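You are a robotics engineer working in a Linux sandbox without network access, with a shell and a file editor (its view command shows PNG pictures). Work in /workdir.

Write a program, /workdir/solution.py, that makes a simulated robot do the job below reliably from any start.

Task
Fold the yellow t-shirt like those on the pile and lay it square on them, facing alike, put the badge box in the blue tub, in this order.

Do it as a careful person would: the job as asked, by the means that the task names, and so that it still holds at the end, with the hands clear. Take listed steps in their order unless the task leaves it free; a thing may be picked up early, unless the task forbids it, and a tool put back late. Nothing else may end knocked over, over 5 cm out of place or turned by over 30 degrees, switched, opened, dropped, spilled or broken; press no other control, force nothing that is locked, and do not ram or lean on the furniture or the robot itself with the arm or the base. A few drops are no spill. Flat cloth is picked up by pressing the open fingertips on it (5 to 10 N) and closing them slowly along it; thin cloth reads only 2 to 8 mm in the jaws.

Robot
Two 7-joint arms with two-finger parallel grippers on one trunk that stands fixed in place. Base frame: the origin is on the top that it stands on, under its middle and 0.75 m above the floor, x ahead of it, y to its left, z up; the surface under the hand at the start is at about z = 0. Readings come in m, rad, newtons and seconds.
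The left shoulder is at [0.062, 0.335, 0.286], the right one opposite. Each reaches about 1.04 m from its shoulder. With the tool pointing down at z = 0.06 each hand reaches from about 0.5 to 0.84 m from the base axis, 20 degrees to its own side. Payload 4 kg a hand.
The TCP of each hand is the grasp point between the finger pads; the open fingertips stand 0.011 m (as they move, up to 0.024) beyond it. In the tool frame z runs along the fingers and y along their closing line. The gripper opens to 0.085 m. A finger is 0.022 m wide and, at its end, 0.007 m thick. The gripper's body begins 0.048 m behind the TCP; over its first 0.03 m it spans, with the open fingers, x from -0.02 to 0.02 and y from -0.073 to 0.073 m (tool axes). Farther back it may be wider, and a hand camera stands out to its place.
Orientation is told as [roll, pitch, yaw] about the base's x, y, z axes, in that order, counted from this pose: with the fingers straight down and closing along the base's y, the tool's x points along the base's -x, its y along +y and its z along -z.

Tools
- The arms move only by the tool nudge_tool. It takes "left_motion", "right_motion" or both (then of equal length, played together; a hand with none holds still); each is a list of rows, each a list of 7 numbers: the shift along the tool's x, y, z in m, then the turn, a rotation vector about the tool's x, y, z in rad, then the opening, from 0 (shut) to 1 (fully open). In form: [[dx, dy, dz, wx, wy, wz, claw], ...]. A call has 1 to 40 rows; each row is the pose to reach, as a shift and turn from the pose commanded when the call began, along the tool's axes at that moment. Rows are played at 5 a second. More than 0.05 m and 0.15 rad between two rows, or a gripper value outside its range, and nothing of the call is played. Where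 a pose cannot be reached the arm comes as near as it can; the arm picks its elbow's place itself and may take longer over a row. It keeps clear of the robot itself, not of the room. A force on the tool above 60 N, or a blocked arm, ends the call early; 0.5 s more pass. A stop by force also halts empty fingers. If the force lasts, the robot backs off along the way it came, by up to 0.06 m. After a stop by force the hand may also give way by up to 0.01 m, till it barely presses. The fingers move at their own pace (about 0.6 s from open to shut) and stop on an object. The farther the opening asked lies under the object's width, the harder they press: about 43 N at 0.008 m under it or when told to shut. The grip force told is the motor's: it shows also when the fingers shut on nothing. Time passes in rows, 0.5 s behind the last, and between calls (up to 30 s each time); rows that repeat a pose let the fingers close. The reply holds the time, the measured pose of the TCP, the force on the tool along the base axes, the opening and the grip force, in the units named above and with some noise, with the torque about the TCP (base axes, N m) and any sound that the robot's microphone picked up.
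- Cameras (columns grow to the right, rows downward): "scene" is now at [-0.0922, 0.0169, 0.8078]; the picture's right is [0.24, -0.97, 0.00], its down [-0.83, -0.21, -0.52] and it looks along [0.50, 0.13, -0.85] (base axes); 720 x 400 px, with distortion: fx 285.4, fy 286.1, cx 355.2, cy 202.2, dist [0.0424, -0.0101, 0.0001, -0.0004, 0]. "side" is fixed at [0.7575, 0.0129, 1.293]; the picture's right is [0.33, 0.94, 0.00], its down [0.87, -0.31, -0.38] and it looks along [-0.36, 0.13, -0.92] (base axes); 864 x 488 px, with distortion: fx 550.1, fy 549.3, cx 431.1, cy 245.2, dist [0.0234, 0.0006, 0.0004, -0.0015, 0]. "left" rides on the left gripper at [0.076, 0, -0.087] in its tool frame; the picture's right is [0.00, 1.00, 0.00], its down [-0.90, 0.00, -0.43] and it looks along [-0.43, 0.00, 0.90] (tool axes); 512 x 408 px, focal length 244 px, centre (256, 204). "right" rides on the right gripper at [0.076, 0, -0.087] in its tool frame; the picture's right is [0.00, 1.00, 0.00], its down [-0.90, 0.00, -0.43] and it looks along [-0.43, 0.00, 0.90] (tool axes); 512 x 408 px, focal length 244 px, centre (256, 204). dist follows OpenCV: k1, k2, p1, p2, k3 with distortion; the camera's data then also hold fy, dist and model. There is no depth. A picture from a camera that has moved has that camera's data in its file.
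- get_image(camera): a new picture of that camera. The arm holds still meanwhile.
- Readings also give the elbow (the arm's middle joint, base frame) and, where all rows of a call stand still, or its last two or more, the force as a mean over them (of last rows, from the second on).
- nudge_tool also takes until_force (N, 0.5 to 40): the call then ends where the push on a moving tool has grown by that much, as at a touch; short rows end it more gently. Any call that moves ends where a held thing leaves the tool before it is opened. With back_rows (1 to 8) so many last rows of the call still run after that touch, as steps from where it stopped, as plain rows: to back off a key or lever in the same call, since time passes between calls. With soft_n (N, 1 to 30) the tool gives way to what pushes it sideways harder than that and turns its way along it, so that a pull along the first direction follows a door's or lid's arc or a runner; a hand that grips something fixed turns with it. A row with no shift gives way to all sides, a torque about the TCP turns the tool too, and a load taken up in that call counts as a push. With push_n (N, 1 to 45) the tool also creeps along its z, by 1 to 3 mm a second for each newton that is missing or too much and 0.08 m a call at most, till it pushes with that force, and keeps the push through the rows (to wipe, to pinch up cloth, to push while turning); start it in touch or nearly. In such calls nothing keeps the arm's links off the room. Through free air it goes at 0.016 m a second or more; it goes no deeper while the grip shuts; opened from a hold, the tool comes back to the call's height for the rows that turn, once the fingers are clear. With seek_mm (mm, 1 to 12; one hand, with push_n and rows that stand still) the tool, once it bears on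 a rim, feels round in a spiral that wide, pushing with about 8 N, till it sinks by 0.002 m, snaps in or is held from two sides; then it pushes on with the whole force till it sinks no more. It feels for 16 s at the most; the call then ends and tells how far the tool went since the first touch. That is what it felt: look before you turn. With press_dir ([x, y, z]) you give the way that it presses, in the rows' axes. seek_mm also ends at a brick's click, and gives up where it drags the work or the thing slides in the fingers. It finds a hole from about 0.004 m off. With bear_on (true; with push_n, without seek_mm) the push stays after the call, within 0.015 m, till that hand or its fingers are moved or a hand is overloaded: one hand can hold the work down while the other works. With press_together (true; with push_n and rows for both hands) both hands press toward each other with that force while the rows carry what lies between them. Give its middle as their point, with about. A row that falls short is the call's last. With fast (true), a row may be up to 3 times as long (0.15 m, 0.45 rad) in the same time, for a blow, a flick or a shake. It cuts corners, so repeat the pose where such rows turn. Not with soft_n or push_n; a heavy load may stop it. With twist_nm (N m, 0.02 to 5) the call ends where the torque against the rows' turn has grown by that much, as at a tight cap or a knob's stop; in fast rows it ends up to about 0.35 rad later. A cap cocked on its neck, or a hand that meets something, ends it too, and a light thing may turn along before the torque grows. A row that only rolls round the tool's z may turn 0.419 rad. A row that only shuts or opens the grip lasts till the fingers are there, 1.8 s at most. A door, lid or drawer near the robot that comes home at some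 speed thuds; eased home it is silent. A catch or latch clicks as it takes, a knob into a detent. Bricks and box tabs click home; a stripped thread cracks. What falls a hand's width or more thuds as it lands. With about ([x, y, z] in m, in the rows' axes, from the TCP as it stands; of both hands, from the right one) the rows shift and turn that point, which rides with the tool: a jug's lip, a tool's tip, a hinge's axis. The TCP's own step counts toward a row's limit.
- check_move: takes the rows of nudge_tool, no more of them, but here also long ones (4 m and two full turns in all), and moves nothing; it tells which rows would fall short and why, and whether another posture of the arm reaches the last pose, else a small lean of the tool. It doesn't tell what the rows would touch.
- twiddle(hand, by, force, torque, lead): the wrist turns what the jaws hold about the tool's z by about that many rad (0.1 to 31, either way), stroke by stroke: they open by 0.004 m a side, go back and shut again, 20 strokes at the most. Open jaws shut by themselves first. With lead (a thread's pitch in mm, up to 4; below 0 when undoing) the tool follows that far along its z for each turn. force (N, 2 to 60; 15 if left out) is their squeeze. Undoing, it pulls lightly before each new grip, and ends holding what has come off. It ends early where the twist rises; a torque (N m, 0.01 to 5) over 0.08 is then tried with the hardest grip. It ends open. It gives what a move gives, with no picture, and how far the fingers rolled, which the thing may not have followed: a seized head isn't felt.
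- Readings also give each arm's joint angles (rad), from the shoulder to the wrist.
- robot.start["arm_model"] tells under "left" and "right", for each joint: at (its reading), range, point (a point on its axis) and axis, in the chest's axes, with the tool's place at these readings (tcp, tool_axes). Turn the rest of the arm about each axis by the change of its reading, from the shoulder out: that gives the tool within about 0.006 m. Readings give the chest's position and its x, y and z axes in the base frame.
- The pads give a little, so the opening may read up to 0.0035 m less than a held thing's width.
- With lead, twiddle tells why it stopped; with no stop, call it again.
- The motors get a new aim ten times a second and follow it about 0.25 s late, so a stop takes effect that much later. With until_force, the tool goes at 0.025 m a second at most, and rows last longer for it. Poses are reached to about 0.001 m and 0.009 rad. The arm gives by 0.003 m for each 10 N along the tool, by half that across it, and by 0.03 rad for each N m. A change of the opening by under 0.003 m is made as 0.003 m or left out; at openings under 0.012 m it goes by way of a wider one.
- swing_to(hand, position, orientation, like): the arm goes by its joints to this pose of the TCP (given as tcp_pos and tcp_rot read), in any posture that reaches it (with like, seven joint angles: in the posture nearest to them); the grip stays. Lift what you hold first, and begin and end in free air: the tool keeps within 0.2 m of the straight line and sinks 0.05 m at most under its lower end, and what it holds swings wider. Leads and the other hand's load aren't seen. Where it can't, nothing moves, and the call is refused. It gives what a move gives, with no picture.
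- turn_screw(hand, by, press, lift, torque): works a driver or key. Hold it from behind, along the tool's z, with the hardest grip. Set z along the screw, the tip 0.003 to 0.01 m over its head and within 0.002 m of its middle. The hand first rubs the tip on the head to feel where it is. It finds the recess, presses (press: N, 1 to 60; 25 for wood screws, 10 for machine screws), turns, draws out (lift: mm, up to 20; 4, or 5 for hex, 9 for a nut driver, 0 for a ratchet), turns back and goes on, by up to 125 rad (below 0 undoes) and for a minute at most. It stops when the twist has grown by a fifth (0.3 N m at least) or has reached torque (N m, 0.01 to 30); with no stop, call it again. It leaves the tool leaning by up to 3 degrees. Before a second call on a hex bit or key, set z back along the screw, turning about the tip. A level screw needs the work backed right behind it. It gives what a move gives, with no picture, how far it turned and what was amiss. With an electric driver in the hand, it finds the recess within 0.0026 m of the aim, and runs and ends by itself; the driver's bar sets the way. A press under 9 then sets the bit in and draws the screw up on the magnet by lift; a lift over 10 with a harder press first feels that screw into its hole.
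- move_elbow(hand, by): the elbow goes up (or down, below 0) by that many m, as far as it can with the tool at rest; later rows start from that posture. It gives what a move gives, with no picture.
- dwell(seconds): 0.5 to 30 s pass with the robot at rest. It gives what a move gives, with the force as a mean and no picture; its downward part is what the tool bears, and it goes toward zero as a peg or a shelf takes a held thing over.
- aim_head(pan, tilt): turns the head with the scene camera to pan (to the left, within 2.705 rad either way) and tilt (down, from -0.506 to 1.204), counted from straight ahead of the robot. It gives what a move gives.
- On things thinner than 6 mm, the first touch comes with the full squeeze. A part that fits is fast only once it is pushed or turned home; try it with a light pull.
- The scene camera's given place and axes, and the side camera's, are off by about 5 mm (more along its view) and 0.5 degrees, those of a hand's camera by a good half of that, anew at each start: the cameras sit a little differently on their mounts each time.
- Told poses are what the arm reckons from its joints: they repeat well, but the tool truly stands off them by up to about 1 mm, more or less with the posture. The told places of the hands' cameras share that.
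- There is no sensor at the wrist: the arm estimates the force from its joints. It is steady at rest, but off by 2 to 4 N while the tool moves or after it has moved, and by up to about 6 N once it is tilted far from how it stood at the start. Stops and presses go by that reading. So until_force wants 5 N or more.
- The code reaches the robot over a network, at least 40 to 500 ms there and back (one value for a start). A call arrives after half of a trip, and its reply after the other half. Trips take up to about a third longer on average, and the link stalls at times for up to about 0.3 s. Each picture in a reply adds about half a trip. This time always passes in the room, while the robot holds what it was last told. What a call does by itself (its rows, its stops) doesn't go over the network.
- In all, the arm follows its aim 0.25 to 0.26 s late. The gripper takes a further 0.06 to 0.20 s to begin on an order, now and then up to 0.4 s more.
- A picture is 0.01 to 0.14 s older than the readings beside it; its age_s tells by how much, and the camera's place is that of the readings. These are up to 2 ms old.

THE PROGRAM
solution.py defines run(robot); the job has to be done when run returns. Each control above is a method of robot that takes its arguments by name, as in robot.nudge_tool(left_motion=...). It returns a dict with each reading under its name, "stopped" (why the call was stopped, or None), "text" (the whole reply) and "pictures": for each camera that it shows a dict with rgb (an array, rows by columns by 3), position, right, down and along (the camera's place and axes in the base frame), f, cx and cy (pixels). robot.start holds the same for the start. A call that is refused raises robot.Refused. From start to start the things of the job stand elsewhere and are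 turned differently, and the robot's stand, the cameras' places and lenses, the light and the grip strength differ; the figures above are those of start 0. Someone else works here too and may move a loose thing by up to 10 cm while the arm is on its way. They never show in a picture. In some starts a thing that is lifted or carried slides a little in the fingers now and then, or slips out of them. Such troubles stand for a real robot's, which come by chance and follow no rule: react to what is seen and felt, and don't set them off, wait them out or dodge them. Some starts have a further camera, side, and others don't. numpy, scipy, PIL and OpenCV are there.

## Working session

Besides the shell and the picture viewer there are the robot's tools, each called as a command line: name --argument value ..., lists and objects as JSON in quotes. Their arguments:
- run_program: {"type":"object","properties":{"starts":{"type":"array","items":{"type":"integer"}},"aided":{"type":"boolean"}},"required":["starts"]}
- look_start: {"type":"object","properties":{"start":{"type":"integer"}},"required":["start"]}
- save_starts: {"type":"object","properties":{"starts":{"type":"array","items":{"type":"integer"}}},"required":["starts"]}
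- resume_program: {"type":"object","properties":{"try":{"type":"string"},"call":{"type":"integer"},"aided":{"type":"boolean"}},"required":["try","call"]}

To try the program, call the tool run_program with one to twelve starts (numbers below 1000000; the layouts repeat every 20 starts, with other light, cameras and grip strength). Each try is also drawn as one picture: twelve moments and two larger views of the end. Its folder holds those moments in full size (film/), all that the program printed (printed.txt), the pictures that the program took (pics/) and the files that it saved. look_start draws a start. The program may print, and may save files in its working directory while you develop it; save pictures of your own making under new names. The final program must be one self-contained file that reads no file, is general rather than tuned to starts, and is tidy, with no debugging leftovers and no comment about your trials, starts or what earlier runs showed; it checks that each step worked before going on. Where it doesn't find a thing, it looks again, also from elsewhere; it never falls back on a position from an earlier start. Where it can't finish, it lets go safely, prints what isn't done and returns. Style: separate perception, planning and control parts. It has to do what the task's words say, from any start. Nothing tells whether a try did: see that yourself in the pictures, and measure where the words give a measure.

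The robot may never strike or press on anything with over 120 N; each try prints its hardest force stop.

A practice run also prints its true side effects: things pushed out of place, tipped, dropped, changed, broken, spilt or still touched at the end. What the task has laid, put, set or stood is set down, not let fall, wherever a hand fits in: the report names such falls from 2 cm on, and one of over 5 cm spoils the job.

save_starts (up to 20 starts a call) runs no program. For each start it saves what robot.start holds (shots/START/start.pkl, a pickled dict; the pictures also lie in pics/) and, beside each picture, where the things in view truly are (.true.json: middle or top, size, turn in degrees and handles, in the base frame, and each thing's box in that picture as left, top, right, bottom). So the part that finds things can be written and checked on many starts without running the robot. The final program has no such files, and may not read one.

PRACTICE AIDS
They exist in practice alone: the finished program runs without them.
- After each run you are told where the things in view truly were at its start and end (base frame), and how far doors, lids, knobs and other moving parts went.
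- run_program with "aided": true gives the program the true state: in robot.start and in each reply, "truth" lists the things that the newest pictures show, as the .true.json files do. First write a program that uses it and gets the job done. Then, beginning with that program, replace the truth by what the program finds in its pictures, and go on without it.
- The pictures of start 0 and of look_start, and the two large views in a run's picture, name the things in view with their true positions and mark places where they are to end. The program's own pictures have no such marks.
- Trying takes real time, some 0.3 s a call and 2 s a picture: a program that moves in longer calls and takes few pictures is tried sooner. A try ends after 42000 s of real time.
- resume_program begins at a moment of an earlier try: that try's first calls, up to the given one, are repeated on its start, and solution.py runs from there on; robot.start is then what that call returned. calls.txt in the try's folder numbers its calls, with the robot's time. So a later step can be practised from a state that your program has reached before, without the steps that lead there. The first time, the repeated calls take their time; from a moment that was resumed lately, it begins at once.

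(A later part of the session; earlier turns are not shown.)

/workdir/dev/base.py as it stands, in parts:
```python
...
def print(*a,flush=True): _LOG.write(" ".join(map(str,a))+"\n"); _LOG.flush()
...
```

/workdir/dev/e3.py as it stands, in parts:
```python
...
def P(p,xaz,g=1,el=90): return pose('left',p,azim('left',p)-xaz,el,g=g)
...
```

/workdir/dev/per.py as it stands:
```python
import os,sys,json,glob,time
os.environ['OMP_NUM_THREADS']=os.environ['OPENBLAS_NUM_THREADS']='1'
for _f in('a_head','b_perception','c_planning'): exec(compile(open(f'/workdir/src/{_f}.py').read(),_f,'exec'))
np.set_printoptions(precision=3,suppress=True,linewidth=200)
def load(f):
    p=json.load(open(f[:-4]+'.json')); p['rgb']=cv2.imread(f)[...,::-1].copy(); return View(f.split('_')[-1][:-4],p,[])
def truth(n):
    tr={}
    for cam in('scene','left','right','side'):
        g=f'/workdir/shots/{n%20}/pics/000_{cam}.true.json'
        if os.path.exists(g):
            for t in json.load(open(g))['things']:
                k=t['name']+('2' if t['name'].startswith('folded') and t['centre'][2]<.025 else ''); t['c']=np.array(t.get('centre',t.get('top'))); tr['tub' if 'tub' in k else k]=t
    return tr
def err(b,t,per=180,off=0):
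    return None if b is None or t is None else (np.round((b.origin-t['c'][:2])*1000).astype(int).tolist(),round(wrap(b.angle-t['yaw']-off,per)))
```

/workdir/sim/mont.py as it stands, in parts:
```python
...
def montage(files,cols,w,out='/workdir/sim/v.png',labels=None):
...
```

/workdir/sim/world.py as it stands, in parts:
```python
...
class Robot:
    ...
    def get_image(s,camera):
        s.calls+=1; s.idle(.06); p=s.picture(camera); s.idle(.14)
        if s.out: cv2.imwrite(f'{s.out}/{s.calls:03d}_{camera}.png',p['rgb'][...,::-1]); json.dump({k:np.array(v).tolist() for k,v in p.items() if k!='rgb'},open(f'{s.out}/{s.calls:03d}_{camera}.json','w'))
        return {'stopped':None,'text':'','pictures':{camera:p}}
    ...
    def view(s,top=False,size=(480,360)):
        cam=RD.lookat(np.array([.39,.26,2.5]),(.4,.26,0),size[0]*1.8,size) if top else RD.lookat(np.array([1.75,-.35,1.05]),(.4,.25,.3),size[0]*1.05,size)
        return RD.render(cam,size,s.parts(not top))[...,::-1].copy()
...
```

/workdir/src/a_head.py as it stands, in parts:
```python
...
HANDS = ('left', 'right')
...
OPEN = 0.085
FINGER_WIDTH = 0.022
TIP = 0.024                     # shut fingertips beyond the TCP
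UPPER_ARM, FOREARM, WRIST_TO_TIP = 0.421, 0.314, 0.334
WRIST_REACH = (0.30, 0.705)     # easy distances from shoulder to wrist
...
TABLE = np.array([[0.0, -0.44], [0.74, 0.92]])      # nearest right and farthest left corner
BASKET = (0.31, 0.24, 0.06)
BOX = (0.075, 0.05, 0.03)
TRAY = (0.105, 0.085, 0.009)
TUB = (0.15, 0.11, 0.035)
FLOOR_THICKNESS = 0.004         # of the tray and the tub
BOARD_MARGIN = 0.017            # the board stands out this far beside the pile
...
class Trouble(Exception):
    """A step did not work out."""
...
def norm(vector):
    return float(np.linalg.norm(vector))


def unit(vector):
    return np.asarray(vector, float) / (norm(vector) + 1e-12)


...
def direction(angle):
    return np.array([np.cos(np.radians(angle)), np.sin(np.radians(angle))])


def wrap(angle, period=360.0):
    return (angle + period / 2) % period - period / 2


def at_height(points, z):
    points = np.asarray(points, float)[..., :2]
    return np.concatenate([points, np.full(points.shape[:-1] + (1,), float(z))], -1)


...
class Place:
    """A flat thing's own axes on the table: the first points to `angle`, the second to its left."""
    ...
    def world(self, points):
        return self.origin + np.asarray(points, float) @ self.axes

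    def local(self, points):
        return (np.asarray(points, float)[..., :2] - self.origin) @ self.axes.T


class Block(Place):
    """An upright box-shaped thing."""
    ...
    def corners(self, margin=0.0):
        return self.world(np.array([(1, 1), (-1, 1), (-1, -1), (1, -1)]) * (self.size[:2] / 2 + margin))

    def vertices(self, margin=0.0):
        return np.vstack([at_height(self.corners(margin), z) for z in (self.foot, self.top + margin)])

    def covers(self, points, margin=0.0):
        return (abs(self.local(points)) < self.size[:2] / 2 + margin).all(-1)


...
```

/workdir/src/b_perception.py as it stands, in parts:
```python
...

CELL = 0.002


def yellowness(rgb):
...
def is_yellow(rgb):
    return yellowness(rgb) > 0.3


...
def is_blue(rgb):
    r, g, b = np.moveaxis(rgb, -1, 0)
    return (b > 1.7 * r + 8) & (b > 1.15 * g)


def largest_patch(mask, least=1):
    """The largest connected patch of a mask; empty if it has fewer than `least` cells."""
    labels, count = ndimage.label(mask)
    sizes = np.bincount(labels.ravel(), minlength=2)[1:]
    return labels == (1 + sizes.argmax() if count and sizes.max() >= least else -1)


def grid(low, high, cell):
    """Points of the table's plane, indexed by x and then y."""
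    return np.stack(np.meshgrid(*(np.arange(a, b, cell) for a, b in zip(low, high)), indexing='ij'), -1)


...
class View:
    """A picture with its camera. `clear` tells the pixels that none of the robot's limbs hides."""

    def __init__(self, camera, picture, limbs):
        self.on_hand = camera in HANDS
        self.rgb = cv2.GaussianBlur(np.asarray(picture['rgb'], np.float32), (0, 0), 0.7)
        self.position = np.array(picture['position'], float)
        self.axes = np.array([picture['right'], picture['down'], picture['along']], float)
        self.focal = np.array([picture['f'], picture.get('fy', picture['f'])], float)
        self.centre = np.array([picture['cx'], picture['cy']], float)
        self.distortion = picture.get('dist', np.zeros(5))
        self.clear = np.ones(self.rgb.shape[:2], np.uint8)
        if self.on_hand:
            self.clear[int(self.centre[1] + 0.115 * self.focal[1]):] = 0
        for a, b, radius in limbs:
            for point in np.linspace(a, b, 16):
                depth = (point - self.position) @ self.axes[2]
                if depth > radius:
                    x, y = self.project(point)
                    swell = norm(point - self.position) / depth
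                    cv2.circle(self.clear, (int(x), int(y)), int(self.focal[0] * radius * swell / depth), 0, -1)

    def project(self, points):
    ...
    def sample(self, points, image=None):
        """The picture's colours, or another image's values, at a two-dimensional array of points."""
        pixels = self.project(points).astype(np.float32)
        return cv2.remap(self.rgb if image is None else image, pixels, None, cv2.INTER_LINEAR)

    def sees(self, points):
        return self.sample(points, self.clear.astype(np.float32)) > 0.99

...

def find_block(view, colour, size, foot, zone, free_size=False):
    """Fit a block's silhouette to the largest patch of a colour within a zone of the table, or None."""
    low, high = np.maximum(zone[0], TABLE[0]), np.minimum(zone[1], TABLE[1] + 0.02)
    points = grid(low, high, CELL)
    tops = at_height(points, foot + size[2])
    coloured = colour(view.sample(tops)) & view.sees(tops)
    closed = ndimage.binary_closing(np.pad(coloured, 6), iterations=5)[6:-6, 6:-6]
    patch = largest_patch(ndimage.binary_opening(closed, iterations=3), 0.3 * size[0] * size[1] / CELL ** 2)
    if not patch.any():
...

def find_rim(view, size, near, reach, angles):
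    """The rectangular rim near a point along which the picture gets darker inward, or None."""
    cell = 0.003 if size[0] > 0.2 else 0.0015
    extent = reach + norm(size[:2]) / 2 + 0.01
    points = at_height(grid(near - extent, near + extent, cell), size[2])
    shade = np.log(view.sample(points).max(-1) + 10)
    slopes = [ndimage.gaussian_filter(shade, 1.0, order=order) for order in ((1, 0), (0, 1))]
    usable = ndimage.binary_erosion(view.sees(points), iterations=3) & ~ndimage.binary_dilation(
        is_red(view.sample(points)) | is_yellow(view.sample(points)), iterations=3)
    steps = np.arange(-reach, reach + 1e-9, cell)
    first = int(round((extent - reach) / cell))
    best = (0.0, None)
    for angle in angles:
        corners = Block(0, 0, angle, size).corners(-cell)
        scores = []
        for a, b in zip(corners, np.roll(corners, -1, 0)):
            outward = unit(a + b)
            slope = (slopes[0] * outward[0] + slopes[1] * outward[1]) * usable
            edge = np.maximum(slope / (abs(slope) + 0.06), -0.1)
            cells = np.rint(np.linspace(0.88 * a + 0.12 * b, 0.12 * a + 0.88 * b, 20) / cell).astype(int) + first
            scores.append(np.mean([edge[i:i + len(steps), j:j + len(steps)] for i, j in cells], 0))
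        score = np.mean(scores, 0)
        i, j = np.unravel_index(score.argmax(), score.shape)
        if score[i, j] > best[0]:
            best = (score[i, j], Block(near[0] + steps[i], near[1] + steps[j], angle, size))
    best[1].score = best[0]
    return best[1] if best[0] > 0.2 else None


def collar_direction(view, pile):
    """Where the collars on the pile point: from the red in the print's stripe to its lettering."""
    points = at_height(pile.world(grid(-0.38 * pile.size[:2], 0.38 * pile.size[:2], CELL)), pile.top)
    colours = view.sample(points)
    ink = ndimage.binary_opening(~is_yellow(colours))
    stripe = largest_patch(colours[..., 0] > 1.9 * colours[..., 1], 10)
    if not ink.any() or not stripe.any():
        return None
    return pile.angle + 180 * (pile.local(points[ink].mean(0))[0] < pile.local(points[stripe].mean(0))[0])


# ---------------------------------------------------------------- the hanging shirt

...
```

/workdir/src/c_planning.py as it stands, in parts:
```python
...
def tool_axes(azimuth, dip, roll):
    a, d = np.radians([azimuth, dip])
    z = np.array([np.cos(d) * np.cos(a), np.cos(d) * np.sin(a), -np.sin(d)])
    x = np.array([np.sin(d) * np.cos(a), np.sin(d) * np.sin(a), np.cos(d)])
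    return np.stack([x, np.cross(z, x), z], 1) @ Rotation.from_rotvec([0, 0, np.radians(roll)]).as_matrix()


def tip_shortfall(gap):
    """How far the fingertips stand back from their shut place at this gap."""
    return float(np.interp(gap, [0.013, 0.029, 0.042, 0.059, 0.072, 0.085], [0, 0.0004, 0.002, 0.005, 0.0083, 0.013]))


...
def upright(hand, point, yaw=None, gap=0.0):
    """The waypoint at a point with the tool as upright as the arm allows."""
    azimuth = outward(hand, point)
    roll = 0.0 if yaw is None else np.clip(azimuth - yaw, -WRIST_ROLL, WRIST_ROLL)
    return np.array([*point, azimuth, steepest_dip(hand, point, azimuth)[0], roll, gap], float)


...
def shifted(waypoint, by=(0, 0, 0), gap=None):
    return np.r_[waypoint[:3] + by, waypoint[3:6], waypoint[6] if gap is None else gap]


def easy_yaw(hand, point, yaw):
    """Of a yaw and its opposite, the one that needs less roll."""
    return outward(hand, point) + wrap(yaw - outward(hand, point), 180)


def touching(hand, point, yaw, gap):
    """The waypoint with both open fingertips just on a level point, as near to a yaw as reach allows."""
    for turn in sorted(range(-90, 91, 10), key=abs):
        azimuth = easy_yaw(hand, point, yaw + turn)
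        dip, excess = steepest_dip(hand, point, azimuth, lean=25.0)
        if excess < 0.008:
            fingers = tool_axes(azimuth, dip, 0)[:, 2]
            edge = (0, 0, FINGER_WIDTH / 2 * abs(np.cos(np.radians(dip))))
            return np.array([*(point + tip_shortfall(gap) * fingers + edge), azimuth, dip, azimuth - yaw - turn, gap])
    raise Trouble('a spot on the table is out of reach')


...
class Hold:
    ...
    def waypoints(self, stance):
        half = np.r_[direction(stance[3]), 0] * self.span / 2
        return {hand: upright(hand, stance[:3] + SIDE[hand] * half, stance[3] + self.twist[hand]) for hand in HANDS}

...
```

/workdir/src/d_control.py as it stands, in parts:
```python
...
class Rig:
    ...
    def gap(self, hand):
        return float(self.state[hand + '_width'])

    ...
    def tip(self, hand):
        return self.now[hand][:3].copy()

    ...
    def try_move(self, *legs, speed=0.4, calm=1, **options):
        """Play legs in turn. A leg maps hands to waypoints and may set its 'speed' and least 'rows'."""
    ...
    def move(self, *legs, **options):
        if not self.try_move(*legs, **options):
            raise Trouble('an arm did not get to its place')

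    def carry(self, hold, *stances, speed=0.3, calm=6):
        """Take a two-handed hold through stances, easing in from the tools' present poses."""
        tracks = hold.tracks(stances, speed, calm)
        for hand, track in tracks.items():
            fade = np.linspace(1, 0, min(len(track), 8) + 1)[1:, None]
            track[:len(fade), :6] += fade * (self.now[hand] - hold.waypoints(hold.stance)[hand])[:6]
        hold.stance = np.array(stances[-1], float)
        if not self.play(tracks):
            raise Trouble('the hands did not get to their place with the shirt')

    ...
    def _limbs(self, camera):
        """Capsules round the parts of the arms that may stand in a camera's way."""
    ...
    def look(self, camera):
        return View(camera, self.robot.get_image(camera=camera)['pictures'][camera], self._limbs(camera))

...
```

```bash
cd /workdir/dev; cat > p2.py <<'EOF'
from per import *
sys.path.insert(0,'/workdir/sim'); import mont
ims=[]
def draw(im,v,P,c): cv2.polylines(im,[np.int32(v.project(P)*2*16+8)],True,c,1,cv2.LINE_AA,4)
for n,f in((0,'006'),(3,'020'),(3,'008'),(3,'014')):
    T=truth(n); R=f'/workdir/runs/005_start{n}/pics/{f}_left.png'; t=T['folded yellow t-shirt']; print(t)
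    v=load(R); p=find_block(v,is_yellow,(.37,.29,.045),0,((0,.3),(.74,.95)),True)
    im=cv2.imread(R); m=is_blue(v.rgb); im[m&~ndimage.binary_erosion(m)]=255;  m=is_yellow(v.rgb); im[m&~ndimage.binary_erosion(m)]=255
    im=cv2.resize(im,None,fx=2,fy=2)[:560]
    if p: draw(im,v,at_height(p.corners(),.045),(0,0,255))
    draw(im,v,at_height(Block(*t['c'][:2],t['yaw'],t['size']).corners(),.045),(0,255,0)); ims.append(im)
mont.montage(ims,2,900)
EOF
python p2.py
```

```text
{'name': 'folded yellow t-shirt', 'centre': [0.376, 0.734, 0.035], 'size': [0.286, 0.372, 0.02], 'yaw': 93.0, 'tilt': 0, 'foot_top_z': [0.026, 0.045], 'box': [580, 148, 743, 292], 'c': array([0.376, 0.734, 0.035])}
{'name': 'folded yellow t-shirt', 'centre': [0.376, 0.732, 0.035], 'size': [0.286, 0.372, 0.02], 'yaw': 91.0, 'tilt': 0, 'foot_top_z': [0.026, 0.045], 'box': [578, 145, 704, 295], 'c': array([0.376, 0.732, 0.035])}
{'name': 'folded yellow t-shirt', 'centre': [0.376, 0.732, 0.035], 'size': [0.286, 0.372, 0.02], 'yaw': 91.0, 'tilt': 0, 'foot_top_z': [0.026, 0.045], 'box': [578, 145, 704, 295], 'c': array([0.376, 0.732, 0.035])}
{'name': 'folded yellow t-shirt', 'centre': [0.376, 0.732, 0.035], 'size': [0.286, 0.372, 0.02], 'yaw': 91.0, 'tilt': 0, 'foot_top_z': [0.026, 0.045], 'box': [578, 145, 704, 295], 'c': array([0.376, 0.732, 0.035])}
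```

View /workdir/sim/v.png

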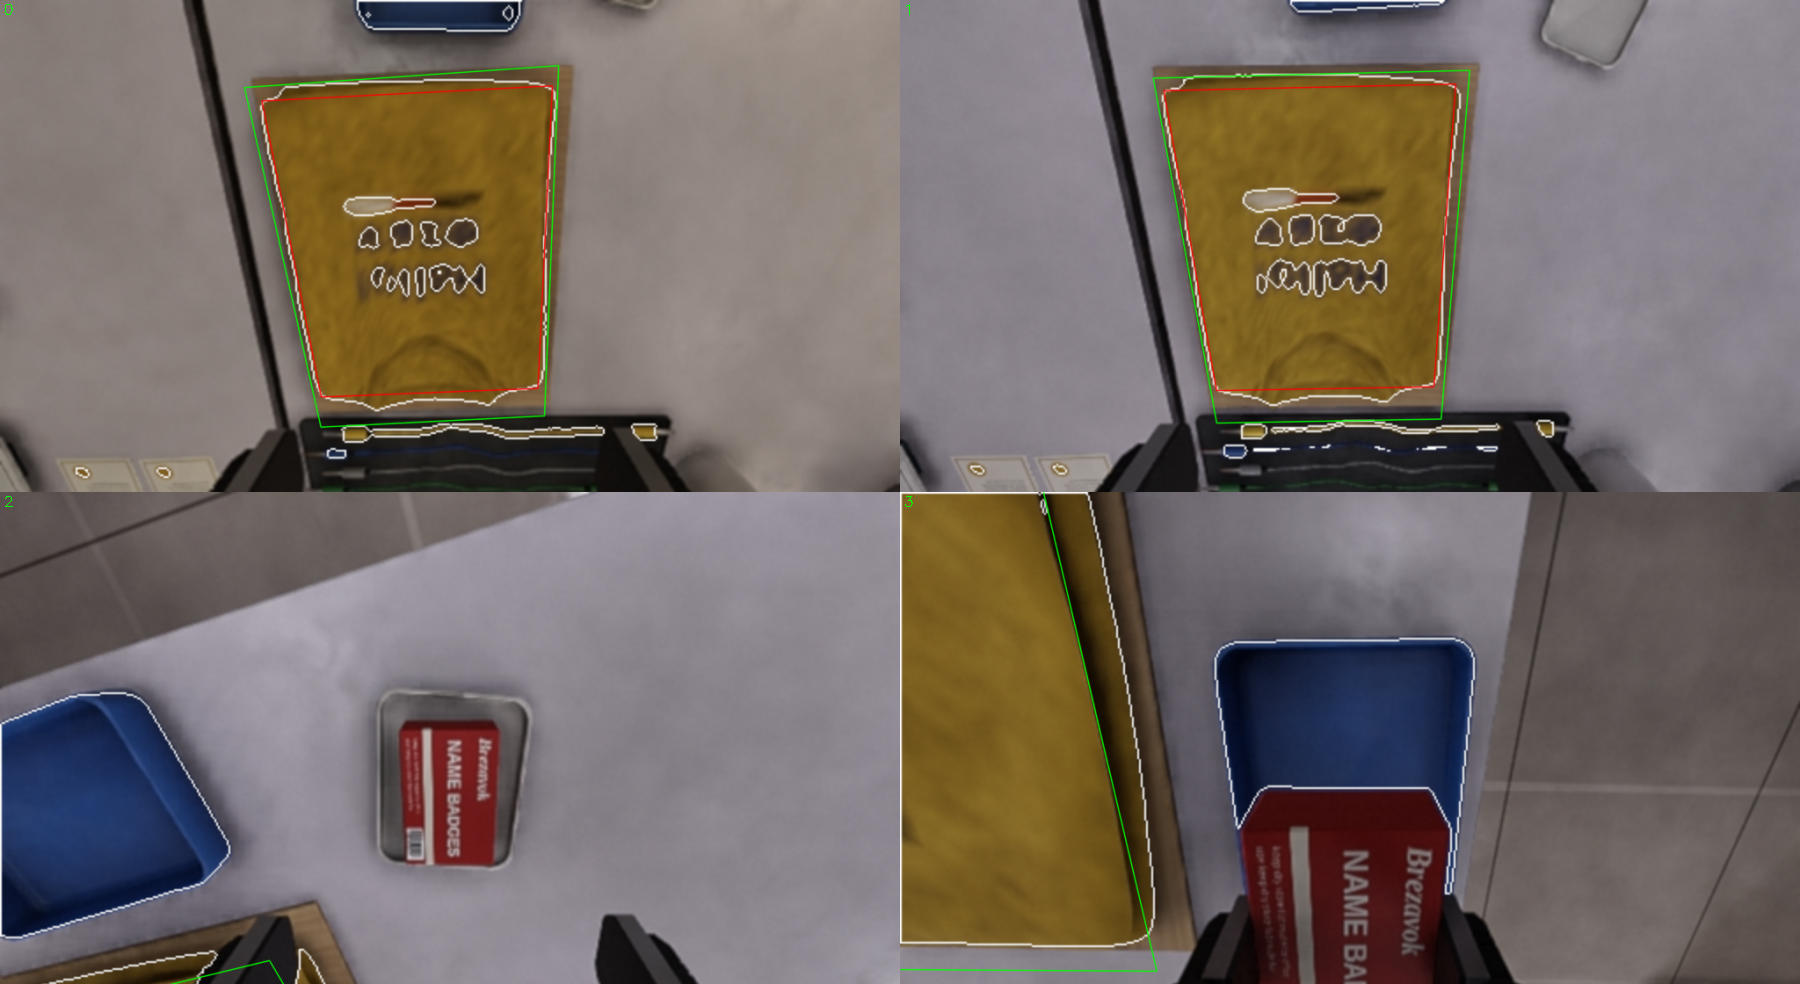

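```bash
cd /workdir/dev; cat > p3.py <<'EOF'
from per import *
sys.path.insert(0,'/workdir/sim'); import mont
ims=[]
for n,f,z in((0,'005_start0/pics/006_left',.04),(3,'005_start3/pics/020_left',.04),(1,'004_start1/pics/018_left',.04),(1,'004_start1/pics/026_left',.04),(1,'004_start1/pics/024_side',.04),(1,'005_start1/pics/014_left',.04)):
    T=truth(n); t=T['folded yellow t-shirt']; v=load(f'/workdir/runs/{f}.png'); P=Place(*t['c'][:2],t['yaw']-90); c=.0007
    G=grid((-.23,-.2),(.23,.2),c); im=np.clip(v.sample(at_height(P.world(G),z))[...,::-1]*1.4,0,255).astype(np.uint8).copy()
    cv2.rectangle(im,(int(.057/c),int(.044/c)),(int(.343/c),int(.416/c)),(0,255,0),1)
    for k in np.arange(-.22,.23,.02): cv2.line(im,(int(.2/c)-5,int((k+.23)/c)),(int(.2/c)+5,int((k+.23)/c)),(255,255,255))
    print(f,v.position,T['folded yellow t-shirt2']['c'] if 'folded yellow t-shirt2' in T else'',T.get('folded yellow t-shirt2',{}).get('yaw'),t['c'],t['yaw']); ims.append(im)
mont.montage(ims,3,572)
EOF
python p3.py
```

```text
005_start0/pics/006_left [0.496 0.699 0.507] [0.372 0.728 0.015] 90.0 [0.376 0.734 0.035] 93.0
005_start3/pics/020_left [0.495 0.7   0.506] [0.37  0.728 0.015] 89.0 [0.376 0.732 0.035] 91.0
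004_start1/pics/018_left [0.457 0.671 0.535] [0.37  0.728 0.015] 89.0 [0.376 0.732 0.035] 91.0
004_start1/pics/026_left [0.493 0.452 0.366] [0.37  0.728 0.015] 89.0 [0.376 0.732 0.035] 91.0
004_start1/pics/024_side [ 0.889 -0.032  1.479] [0.37  0.728 0.015] 89.0 [0.376 0.732 0.035] 91.0
005_start1/pics/014_left [0.498 0.7   0.506] [0.37  0.728 0.015] 89.0 [0.376 0.732 0.035] 91.0
```

View /workdir/sim/v.png

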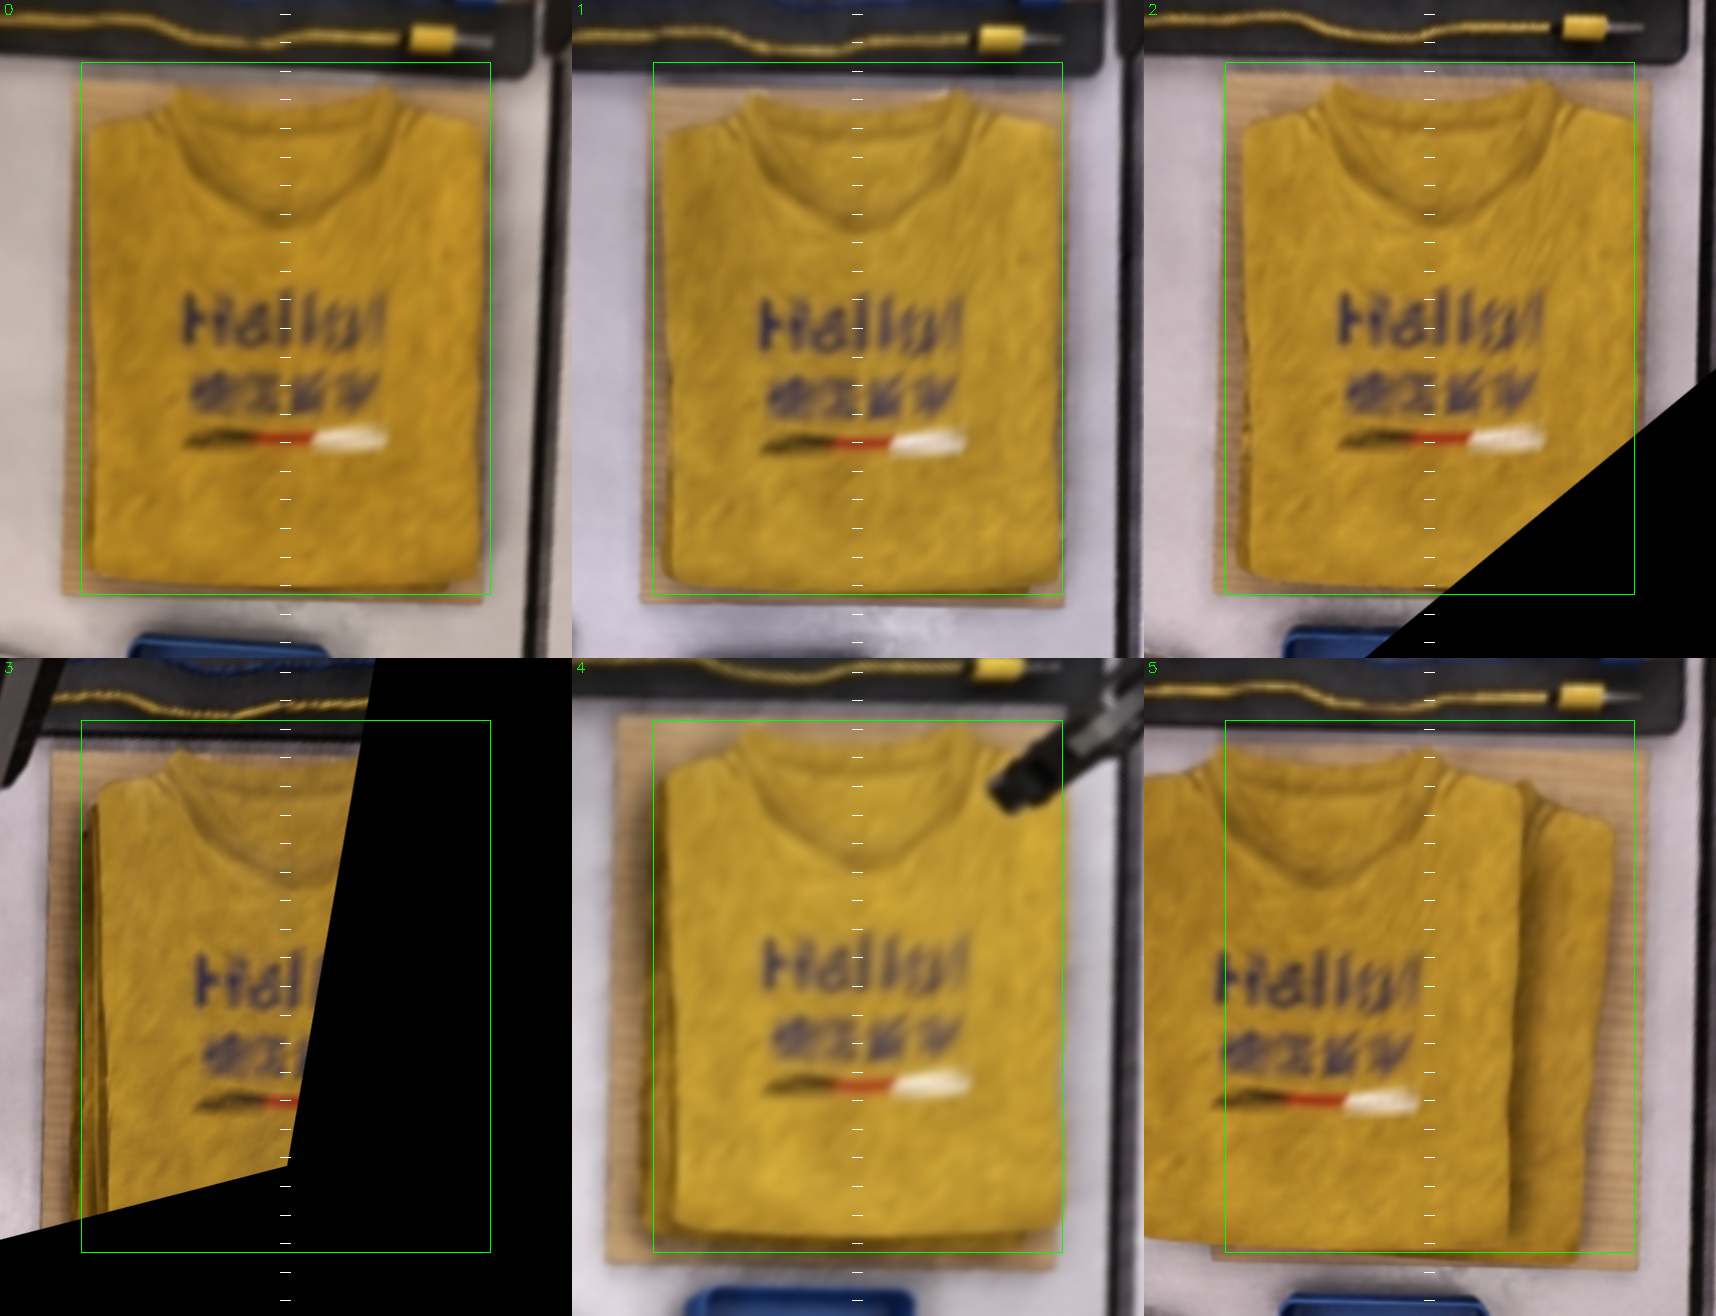

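```bash
cd /workdir; python - <<'EOF'
s=open('src/b_perception.py').read()
a=s.index("def find_block("); b=s.index("def find_rim(")
s=s[:a]+'''def find_block(view, colour, size, foot, zone):
    """Fit a block's silhouette to the largest patch of a colour within a zone of the table, or None."""
    points = grid(*zone, CELL)
    tops = at_height(points, foot + size[2])
    coloured = colour(view.sample(tops)) & view.sees(tops)
    closed = ndimage.binary_closing(np.pad(coloured, 6), iterations=5)[6:-6, 6:-6]
    patch = largest_patch(ndimage.binary_opening(closed, iterations=5), 0.3 * size[0] * size[1] / CELL ** 2)
    if not patch.any():
        return None
    patch = ndimage.binary_dilation(patch, iterations=3) & coloured
    hull = cv2.convexHull(points[patch].astype(np.float32))[:, 0]
    normals = direction(np.arange(0, 360, 5)).T
    extents = (hull @ normals.T).max(0) + CELL / 2

    def misfit(p):
        rays = Block(*p, size, foot).vertices() - view.position
        seen = view.position[:2] + rays[:, :2] * (foot + size[2] - view.position[2]) / rays[:, 2:]
        return (seen @ normals.T).max(0) - extents

    best = min((least_squares(misfit, [*hull.mean(0), angle], loss='soft_l1', f_scale=0.002, x_scale='jac')
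                for angle in (-60, 0, 60)), key=lambda result: result.cost)
    found = Block(*best.x[:2], wrap(best.x[2], 180), size, foot)
    whole = view.sees(at_height(found.corners(0.004), found.top)[None]).all()
    return found if whole and np.median(abs(best.fun)) < 0.006 else None


'''+s[b:]
a=s.index("def collar_direction("); b=s.index("# ---------------------------------------------------------------- the hanging shirt")
s=s[:a]+'''def find_pile(view, zone, top):
    """The rectangle round the folded shirts, with its first axis from the collar to the fold, or None."""
    points = grid(*zone, CELL)
    edges = at_height(points, top - EDGE_DROP)
    yellow = ndimage.binary_opening(is_yellow(view.sample(edges)) & view.sees(edges), iterations=3)
    patch = ndimage.binary_fill_holes(largest_patch(yellow, 0.04 / CELL ** 2))
    if not patch.any():
        return None
    centre, sides, angle = cv2.minAreaRect(points[patch].astype(np.float32))
    pile = Block(*centre, angle + 90 * (sides[1] > sides[0]), (max(sides) + CELL, min(sides) + CELL, top))
    whole = view.sees(at_height(pile.corners(0.004), top - EDGE_DROP)[None]).all()
    marks = find_print(view, pile)
    if not whole or marks is None or patch.sum() * CELL ** 2 < 0.8 * sides[0] * sides[1]:
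        return None
    lettering, stripe = pile.local(marks)
    return Block(*centre, wrap(pile.angle + 180 * (stripe[0] < lettering[0])), pile.size)


def find_print(view, pile):
    """The middles of the topmost print and of the red stripe under its lettering, or None."""
    points = pile.world(grid(-0.36 * pile.size[:2], 0.36 * pile.size[:2], CELL))
    colours = view.sample(at_height(points, pile.top))
    ink = ndimage.binary_opening(~is_yellow(colours))
    stripe = largest_patch(colours[..., 0] > 1.9 * colours[..., 1], 10)
    return np.array([points[ink].mean(0), points[stripe].mean(0)]) if ink.any() and stripe.any() else None


'''+s[b:]
s=s.replace("    best[1].score = best[0]\n    return best[1] if best[0] > 0.2 else None","    return best[1] if best[0] > 0.3 else None")
s=s.replace("CELL = 0.002\n","CELL = 0.002\nEDGE_DROP = 0.014               # the rounded edges of a folded shirt lie this far under its top\n",1)
s=s.replace('''    def __init__(self, camera, picture, limbs):
        self.on_hand = camera in HANDS
''','''    def __init__(self, picture, limbs, gap=None):
        self.on_hand = gap is not None
''')
s=s.replace('''            self.clear[int(self.centre[1] + 0.115 * self.focal[1]):] = 0
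''','''            rows, columns = np.indices(self.clear.shape)
            across, down = (columns - self.centre[0]) / self.focal[0], (rows - self.centre[1]) / self.focal[1]
            self.clear[(down > 0.115) & ((abs(across) > 3.6 * gap - 0.03) | (down > 0.5))] = 0
''')
s=s.replace('''    """A picture with its camera. `clear` tells the pixels that none of the robot's limbs hides."""''','''    """A picture with its camera. `clear` tells the pixels that no limb hides.

    For a camera on a hand, `gap` is the opening of that hand's fingers.
    """''')
open('src/b_perception.py','w').write(s)

s=open('src/d_control.py').read()
s=s.replace('''        return View(camera, self.robot.get_image(camera=camera)['pictures'][camera], self._limbs(camera))''','''        picture = self.robot.get_image(camera=camera)['pictures'][camera]
        return View(picture, self._limbs(camera), self.gap(camera) if camera in HANDS else None)''')
s=s.replace('''    def carry(self, hold''','''    def hop(self, goals, *legs, clearance=0.11):
        """Go to waypoints by way of a safe height, then play further legs."""
        def raised(waypoints):
            return {hand: shifted(waypoints[hand], (0, 0, max(clearance - waypoints[hand][2], 0))) for hand in goals}

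        route = [leg for leg, end in ((raised(self.now), self.now), (raised(goals), goals))
                 if any(end[hand][2] < clearance - 0.005 for hand in goals)]
        self.move(*route, goals, *legs)

    def carry(self, hold''')
open('src/d_control.py','w').write(s)

s=open('src/c_planning.py').read()
s=s.replace('''def touching(hand''','''def viewpoint(hand, point, height, yaw=None):
    """The waypoint at a height from which a hand's camera has a point of the table in full sight."""
    spot = at_height(point, height)
    for _ in range(6):
        axes = tool_axes(*upright(hand, spot, yaw)[3:6])
        camera, sight = spot + axes @ CAMERA, axes @ SIGHT
        spot[:2] += 0.6 * (point - (camera - sight * camera[2] / sight[2])[:2])
    return upright(hand, spot, yaw, OPEN)


def touching(hand''')
open('src/c_planning.py','w').write(s)
s=open('src/a_head.py').read()
s=s.replace('''UPPER_ARM,''','''CAMERA = np.array([0.076, 0.0, -0.111])     # a hand's camera in the tool's axes, from the fingertips
SIGHT = np.array([-0.2, 0.0, 1.0])          # the middle of what it sees past the fingers
UPPER_ARM,''',1)
open('src/a_head.py','w').write(s)
s=open('dev/per.py').read()
s=s.replace("return View(f.split('_')[-1][:-4],p,[])","return View(p,[],.085 if f.split('_')[-1][:-4] in HANDS else None)")
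open('dev/per.py','w').write(s)
EOF
cat > src/e_desk.py <<'EOF'
# ================================================================ the job: the rigid things

LEFT_ZONE = np.array([[0.1, 0.3], [0.76, 0.94]])    # where the pile, the box and the tub are sought
RIGHT_ZONE = np.array([[0.2, -0.3], [0.6, 0.1]])    # where the basket is sought
BASKET_ASIDE = -0.375           # y of the basket's middle while the shirt is spread out
PILE_NEAR = 0.325               # y of the pile's middle where both hands reach over it
FREE_UP_TO = 0.48               # y up to which the table is needed for the shirt
OTHER_LOOKS = (((0.0, 0.0), 0.0), ((0.03, -0.06), 0.12), ((-0.06, 0.05), 0.12), ((0.0, -0.12), 0.25))


class Desk:
    """Finds the rigid things, makes room among them, puts them back and moves the box."""

    def __init__(self, rig):
        self.rig = rig
        self.pile = self.basket = self.box = self.tray = self.tub = None
        self.homes = {}

    # ---------------------------------------------------------------- finding

    def search(self, hand, name, point, height, finder, yaw=0.0):
        for shift, rise in OTHER_LOOKS:
            self.rig.hop({hand: viewpoint(hand, np.add(point, shift), height + rise, yaw)})
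            found = finder(self.rig.look(hand))
            if found is not None:
                return found
        raise Trouble(f'the {name} is not to be seen')

    def find_pile(self, near, top):
        zone = (np.maximum(near - (0.3, 0.25), TABLE[0]), np.minimum(near + (0.3, 0.25), TABLE[1] + 0.02))
        self.pile = self.search('left', 'pile', near, 0.4, lambda view: find_pile(view, zone, top))
        return self.pile

    def find_basket(self):
        near = RIGHT_ZONE.mean(0) if self.basket is None else self.basket.origin
        self.basket = self.search('right', 'basket', near, 0.42,
                                  lambda view: find_rim(view, BASKET, near, 0.15, np.arange(-40, 41, 2)))
        return self.basket

    def find_small_thing(self, name, last, colour, size, foot):
        """Find the box or the tub from close by; if it is not known yet, from afar first."""
        def finder(view):
            return find_block(view, colour, size, foot, LEFT_ZONE)

        last = last or self.search('left', name, LEFT_ZONE.mean(0) + (0.17, 0), 0.36, finder)
        return self.search('left', name, last.origin, 0.2, finder)

    def find_box(self):
        self.box = self.find_small_thing('badge box', self.box, is_red, BOX, FLOOR_THICKNESS)
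        return self.box

    def find_tub(self):
        self.tub = self.find_small_thing('blue tub', self.tub, is_blue, TUB, 0.0)
        return self.tub

    def find_tray(self):
        near = (self.tray or self.box).origin
        self.tray = self.search('left', 'tray', near, 0.22,
                                lambda view: find_rim(view, TRAY, near, 0.11, np.arange(-90, 90, 4)))
        return self.tray

    def survey(self):
        """Find everything, and feel how high the pile is."""
        self.find_tub()
        self.find_box()
        self.find_tray()
        pile = self.find_pile(LEFT_ZONE.mean(0) + (-0.04, 0.1), 0.04)
        above = upright('left', at_height(pile.origin, pile.top + 0.04), 0.0)
        self.rig.hop({'left': above})
        self.rig.try_move({'left': shifted(above, (0, 0, -0.07))}, speed=0.025, until_force=6)
        self.find_pile(pile.origin, self.rig.tip('left')[2])

    # ---------------------------------------------------------------- sliding

    def push(self, hand, x, start, end, z, yaw):
        """Push along y with both open fingertips."""
        down, there = (upright(hand, (x, y, z - tip_shortfall(OPEN)), yaw, OPEN) for y in (start, end))
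        back = shifted(there, (0, 0.012 * np.sign(start - end), 0))
        self.rig.hop({hand: shifted(down, (0, 0, 0.08))}, clearance=0.18)
        self.rig.try_move({hand: down}, speed=0.025, until_force=8)
        if self.rig.tip(hand)[2] < down[2] + 0.003:
            self.rig.move({hand: down}, {hand: there, 'speed': 0.1}, {hand: back}, {hand: shifted(back, (0, 0, 0.18))})

    def slide_basket(self, y):
        """Push the basket's left wall from outside or inside till its middle is at y."""
        for _ in range(4):
            basket = self.find_basket()
            self.homes.setdefault('basket', basket.origin)
            if abs(basket.origin[1] - y) < 0.018:
                return
            side = np.sign(basket.origin[1] - y)
            wall = basket.origin[1] + BASKET[1] / 2
            end = y + BASKET[1] / 2 + side * (FINGER_WIDTH / 2 + 0.002)
            self.push('right', basket.origin[0], wall + side * 0.035, end, 0.016, 90.0)
            basket.origin[1] = y
        raise Trouble('the basket does not slide')

    def slide_board(self, y, top=None):
        """Push the board under the pile till the pile's middle is at y."""
        for _ in range(4):
            pile = self.find_pile(self.pile.origin, top or self.pile.top)
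            self.homes.setdefault('pile', pile.origin)
            if abs(pile.origin[1] - y) < 0.015:
                return
            side = np.sign(pile.origin[1] - y)
            edge = side * (pile.size[1] / 2 + BOARD_MARGIN + FINGER_WIDTH / 2)
            self.push('left', pile.origin[0], pile.origin[1] + edge + side * 0.014, y + edge, 0.0015, 90.0 * side)
            pile.origin[1] = y
        raise Trouble('the board does not slide')

    def slide_tray(self, goal):
        """Drag the tray to a point by the box that stands in it."""
        for _ in range(4):
            tray = self.find_tray()
            self.homes.setdefault('tray', tray.origin)
            if norm(tray.origin - goal) < 0.015:
                return
            self.grip_box()
            if not tray.covers(self.box.origin, -0.02):
                self.set_box_down(tray)
            grip = self.rig.now['left']
            play = 0.011 * unit(goal - tray.origin)
            ends = [upright('left', at_height(point, grip[2]), grip[3] - grip[5], grip[6]) for point in (goal + play, goal)]
            self.rig.move(*({'left': end} for end in ends), speed=0.06)
            self.let_box_go()
            tray.origin, self.box.origin = goal, goal
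        raise Trouble('the tray does not slide')

    def make_room(self):
        corners = np.vstack([self.tray.corners(), self.box.corners()])
        board_end = self.pile.corners(BOARD_MARGIN)[:, 0].max()
        if corners[:, 0].min() < board_end + 0.01 or corners[:, 1].min() < FREE_UP_TO:
            extent = np.ptp(self.tray.corners(), axis=0) / 2
            self.slide_tray(np.array([max(self.tray.origin[0], board_end + 0.025 + extent[0]),
                                      self.tub.corners()[:, 1].min() - 0.012 - extent[1]]))
        self.slide_basket(BASKET_ASIDE)

    # ---------------------------------------------------------------- the box

    def holds_box(self):
        return abs(self.rig.gap('left') - BOX[1]) < 0.007

    def grip_box(self):
        for _ in range(5):
            box = self.find_box()
            yaw = easy_yaw('left', box.origin, box.angle)
            above, down = (upright('left', at_height(box.origin, z), yaw, OPEN) for z in (box.top + 0.02, 0.014))
            self.rig.hop({'left': above})
            again = find_block(self.rig.look('left'), is_red, BOX, FLOOR_THICKNESS, LEFT_ZONE)
            if again is None or norm(again.origin - box.origin) > 0.01:
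                continue
            if self.rig.try_move({'left': down}, speed=0.025, until_force=8):
                self.rig.move({'left': shifted(down, gap=BOX[1] - 0.004), 'rows': 4}, {'rows': 2})
                if self.holds_box():
                    return
            self.let_box_go()
        raise Trouble('the badge box cannot be gripped')

    def set_box_down(self, vessel):
        """Carry the box low over the rims and lower it into the tray or the tub till it stands."""
        grip = self.rig.now['left'].copy()
        over = upright('left', at_height(vessel.origin, grip[2] + TUB[2] + 0.008),
                       easy_yaw('left', vessel.origin, vessel.angle), grip[6])
        self.rig.move({'left': shifted(grip, (0, 0, over[2] - grip[2]))}, {'left': over}, speed=0.12)
        if not self.holds_box():
            raise Trouble('the badge box slipped out')
        self.rig.try_move({'left': shifted(over, (0, 0, grip[2] - over[2] - 0.008))}, speed=0.02, until_force=6)
        if self.rig.tip('left')[2] > grip[2] + 0.02:
            self.rig.hop({'left': shifted(grip, (0, 0, 0.01))}, {'left': grip, 'speed': 0.03}, clearance=over[2])
            raise Trouble('the badge box did not go in')
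        self.box.origin = vessel.origin.copy()

    def let_box_go(self):
        loose = shifted(self.rig.now['left'], gap=max(self.rig.gap('left'), BOX[1] + 0.014))
        self.rig.move({'left': loose}, {'rows': 2}, {'left': shifted(loose, (0, 0, 0.09)), 'speed': 0.15})

    def put_box_in_tub(self):
        for _ in range(4):
            tub = self.find_tub()
            if tub.covers(self.find_box().origin, -0.015):
                return
            self.grip_box()
            try:
                self.set_box_down(tub)
            except Trouble as trouble:
                print(f'Trying again: {trouble}.')
            self.let_box_go()
        raise Trouble('the badge box does not stay in the tub')


EOF
cd dev; cat > p1.py <<'EOF'
from per import *
for n in range(4):
  T=truth(n)
  for f in sorted(glob.glob(f'/workdir/runs/005_start{n}/pics/*_left.png'))[1:]:
    v=load(f); p=find_pile(v,((0.05,.3),(.74,.95)),.045); Z=((.1,.3),(.76,.94))
    b=find_block(v,is_red,BOX,.004,Z); u=find_block(v,is_blue,TUB,0,Z)
    print(f[-24:],'pile',err(p,T.get('folded yellow t-shirt'),360,-90),p and p.size,p and p.local(find_print(v,p)).ravel(),'box',err(b,T['badge box']),'tub',err(u,T['tub']))
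for f in sorted(glob.glob('/workdir/runs/004_start*/pics/024_side.png')+glob.glob('/workdir/runs/004_start*/pics/05[23]_right.png')+glob.glob('/workdir/shots/*/pics/000_left.png')):
  import re; n=int(re.findall(r'(\d+)/pics',f)[0])
  T=truth(n); v=load(f); p=find_pile(v,((0.05,.3),(.74,.95)),.045)
  b=find_block(v,is_red,BOX,.004,Z); u=find_block(v,is_blue,TUB,0,Z)
  print(f[-26:],'pile',err(p,T.get('folded yellow t-shirt'),360,-90),p and p.size,'box',err(b,T['badge box']),'tub',err(u,T['tub']))
EOF
python p1.py
```

```text
start0/pics/006_left.png pile None None None box None tub None
start0/pics/015_left.png pile None None None box None tub None
start0/pics/023_left.png pile None None None box None tub None
start1/pics/006_left.png pile None None None box None tub None
start1/pics/014_left.png pile None None None box None tub None
start2/pics/006_left.png pile None None None box None tub None
start3/pics/006_left.png pile None None None box None tub None
start3/pics/008_left.png pile None None None box ([4, 0], 1) tub None
start3/pics/014_left.png pile None None None box None tub None
start3/pics/020_left.png pile None None None box None tub None
4_start1/pics/024_side.png pile ([-2, 1], -1) [0.374 0.3   0.045] box ([-8, 3], 0) tub None
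_start1/pics/053_right.png pile None None box ([0, -3], 2) tub None
/shots/0/pics/000_left.png pile None None box None tub None
/shots/1/pics/000_left.png pile None None box ([-7, -6], 2) tub None
shots/10/pics/000_left.png pile None None box ([-4, -2], 5) tub None
shots/11/pics/000_left.png pile None None box None tub None
shots/12/pics/000_left.png pile None None box ([0, -1], 2) tub None
shots/13/pics/000_left.png pile None None box None tub None
shots/14/pics/000_left.png pile None None box None tub None
shots/15/pics/000_left.png pile None None box None tub None
shots/16/pics/000_left.png pile None None box ([1, 0], 4) tub None
shots/17/pics/000_left.png pile None None box ([-6, -1], 2) tub None
shots/18/pics/000_left.png pile None None box ([-1, 6], 0) tub None
shots/19/pics/000_left.png pile None None box ([2, -2], 6) tub None
/shots/2/pics/000_left.png pile None None box ([-3, 1], -2) tub None
/shots/3/pics/000_left.png pile None None box ([-6, -1], 0) tub None
/shots/4/pics/000_left.png pile None None box ([-6, -1], -2) tub None
/shots/5/pics/000_left.png pile None None box None tub None
/shots/6/pics/000_left.png pile None None box ([1, -3], 2) tub None
/shots/7/pics/000_left.png pile None None box None tub None
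/shots/8/pics/000_left.png pile None None box ([3, 1], 0) tub None
/shots/9/pics/000_left.png pile None None box None tub None
```

```bash
cd /workdir/dev; cat > p2.py <<'EOF'
from per import *
import re
src=open('/workdir/src/b_perception.py').read().replace("    return found if whole and np.median","    print('   whole',whole,np.median(abs(best.fun)).round(4),found.origin,round(found.angle)); return found if whole and np.median").replace("    if not whole or marks is None or","    print('   whole',whole,marks is None,patch.sum()*CELL**2/sides[0]/sides[1],centre,sides,angle)\n    if not whole or marks is None or")
exec(src); import per; per.View=View
Z=((.1,.3),(.76,.94))
for f in ['/workdir/runs/004_start1/pics/024_side.png','/workdir/runs/004_start1/pics/046_side.png','/workdir/runs/005_start3/pics/008_left.png','/workdir/runs/004_start1/pics/033_scene.png']+sorted(glob.glob('/workdir/shots/1*/pics/000_side.png')):
    n=int(re.findall(r'(\d+)/pics',f)[0]); print(f,truth(n)['tub']['c'],truth(n)['tub']['yaw']); find_block(load(f),is_blue,TUB,0,Z)
for n in range(4):
  T=truth(n)
  for f in sorted(glob.glob(f'/workdir/runs/005_start{n}/pics/*_left.png'))[1:]:
    v=load(f); v.clear[:260]=1; p=find_pile(v,((0.05,.3),(.74,.95)),.045); print(f[-24:],'pile',err(p,T.get('folded yellow t-shirt'),360,-90),p and p.size,p and p.local(find_print(v,p)).ravel())
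EOF
python p2.py
```

```text
/workdir/runs/004_start1/pics/024_side.png [0.647 0.7   0.018] 90.0
   whole True 0.0067 [0.639 0.705] 90
/workdir/runs/004_start1/pics/046_side.png [0.647 0.7   0.018] 90.0
   whole True 0.0067 [0.64  0.705] 90
/workdir/runs/005_start3/pics/008_left.png [0.667 0.68  0.004] 92.0
   whole False 0.0232 [0.673 0.644] 78
/workdir/runs/004_start1/pics/033_scene.png [0.647 0.7   0.018] 90.0
   whole True 0.009 [0.649 0.704] 90
/workdir/shots/1/pics/000_side.png [0.647 0.7   0.018] 90.0
   whole True 0.0067 [0.64  0.705] 90
/workdir/shots/10/pics/000_side.png [0.665 0.683 0.004] 90.0
   whole True 0.0075 [0.666 0.69 ] 90
/workdir/shots/11/pics/000_side.png [0.671 0.699 0.004] 90.0
   whole True 0.0073 [0.671 0.701] 90
/workdir/shots/12/pics/000_side.png [0.647 0.7   0.004] 90.0
   whole True 0.0063 [0.645 0.705] -90
/workdir/shots/13/pics/000_side.png [0.645 0.703 0.004] 91.0
   whole True 0.0082 [0.642 0.708] 90
/workdir/shots/14/pics/000_side.png [0.655 0.689 0.004] 85.0
   whole True 0.0072 [0.653 0.69 ] 85
/workdir/shots/15/pics/000_side.png [0.656 0.684 0.004] 83.0
   whole True 0.0061 [0.667 0.692] 84
/workdir/shots/16/pics/000_side.png [0.662 0.7   0.004] 87.0
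   whole True 0.0069 [0.66  0.709] 85
/workdir/shots/17/pics/000_side.png [0.656 0.7   0.004] 94.0
   whole True 0.0096 [0.656 0.699] -85
/workdir/shots/18/pics/000_side.png [0.667 0.683 0.018] 90.0
   whole True 0.0067 [0.667 0.693] 90
/workdir/shots/19/pics/000_side.png [0.658 0.69  0.018] 85.0
   whole True 0.0125 [0.658 0.683] 90
   whole True False 0.9452813560194042 (0.38208863139152527, 0.7326955795288086) (0.35950344800949097, 0.2882483899593353) 2.2025678157806396
start0/pics/006_left.png pile ([6, -1], -1) [0.362 0.29  0.045] [ 0.03  -0.003  0.071 -0.001]
   whole True False 0.9420704949119746 (0.3782504200935364, 0.5378151535987854) (0.36179256439208984, 0.28606292605400085) 1.210296630859375
start0/pics/015_left.png pile ([2, -196], -2) [0.364 0.288 0.045] [ 0.029 -0.002  0.072 -0.001]
   whole True False 0.9451605246520384 (0.3814498782157898, 0.7290075421333313) (0.36068329215049744, 0.2872600853443146) 0.9548431634902954
start0/pics/023_left.png pile ([5, -5], -2) [0.363 0.289 0.045] [ 0.029 -0.004  0.07  -0.003]
   whole True False 0.9526716233978986 (0.38499999046325684, 0.7369999885559082) (0.28600001335144043, 0.3619999885559082) 90.0
start1/pics/006_left.png pile ([9, 5], -1) [0.364 0.288 0.045] [ 0.026 -0.001  0.072  0.   ]
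   whole True False 0.9156292175122892 (0.3851473331451416, 0.6842708587646484) (0.34979209303855896, 0.3613714575767517) 88.02508544921875
start1/pics/014_left.png pile ([9, -48], -3) [0.363 0.352 0.045] [ 0.027 -0.031  0.073 -0.029]
   whole True False 0.9454501249236906 (0.38076162338256836, 0.7316896915435791) (0.36408787965774536, 0.286334365606308) 0.6295905113220215
start2/pics/006_left.png pile ([5, 0], 0) [0.366 0.288 0.045] [ 0.029 -0.001  0.073 -0.001]
   whole True False 0.9469353314696831 (0.3848547637462616, 0.7347825169563293) (0.36024948954582214, 0.28393620252609253) 0.6510713696479797
start3/pics/006_left.png pile ([9, 3], 0) [0.362 0.286 0.045] [ 0.025 -0.     0.072 -0.002]
start3/pics/008_left.png pile None None None
start3/pics/014_left.png pile None None None
   whole True False 0.947860226704767 (0.38514429330825806, 0.7352025508880615) (0.36004990339279175, 0.28395703434944153) 0.9963499903678894
start3/pics/020_left.png pile ([9, 3], 0) [0.362 0.286 0.045] [ 0.025 -0.001  0.072 -0.003]
```

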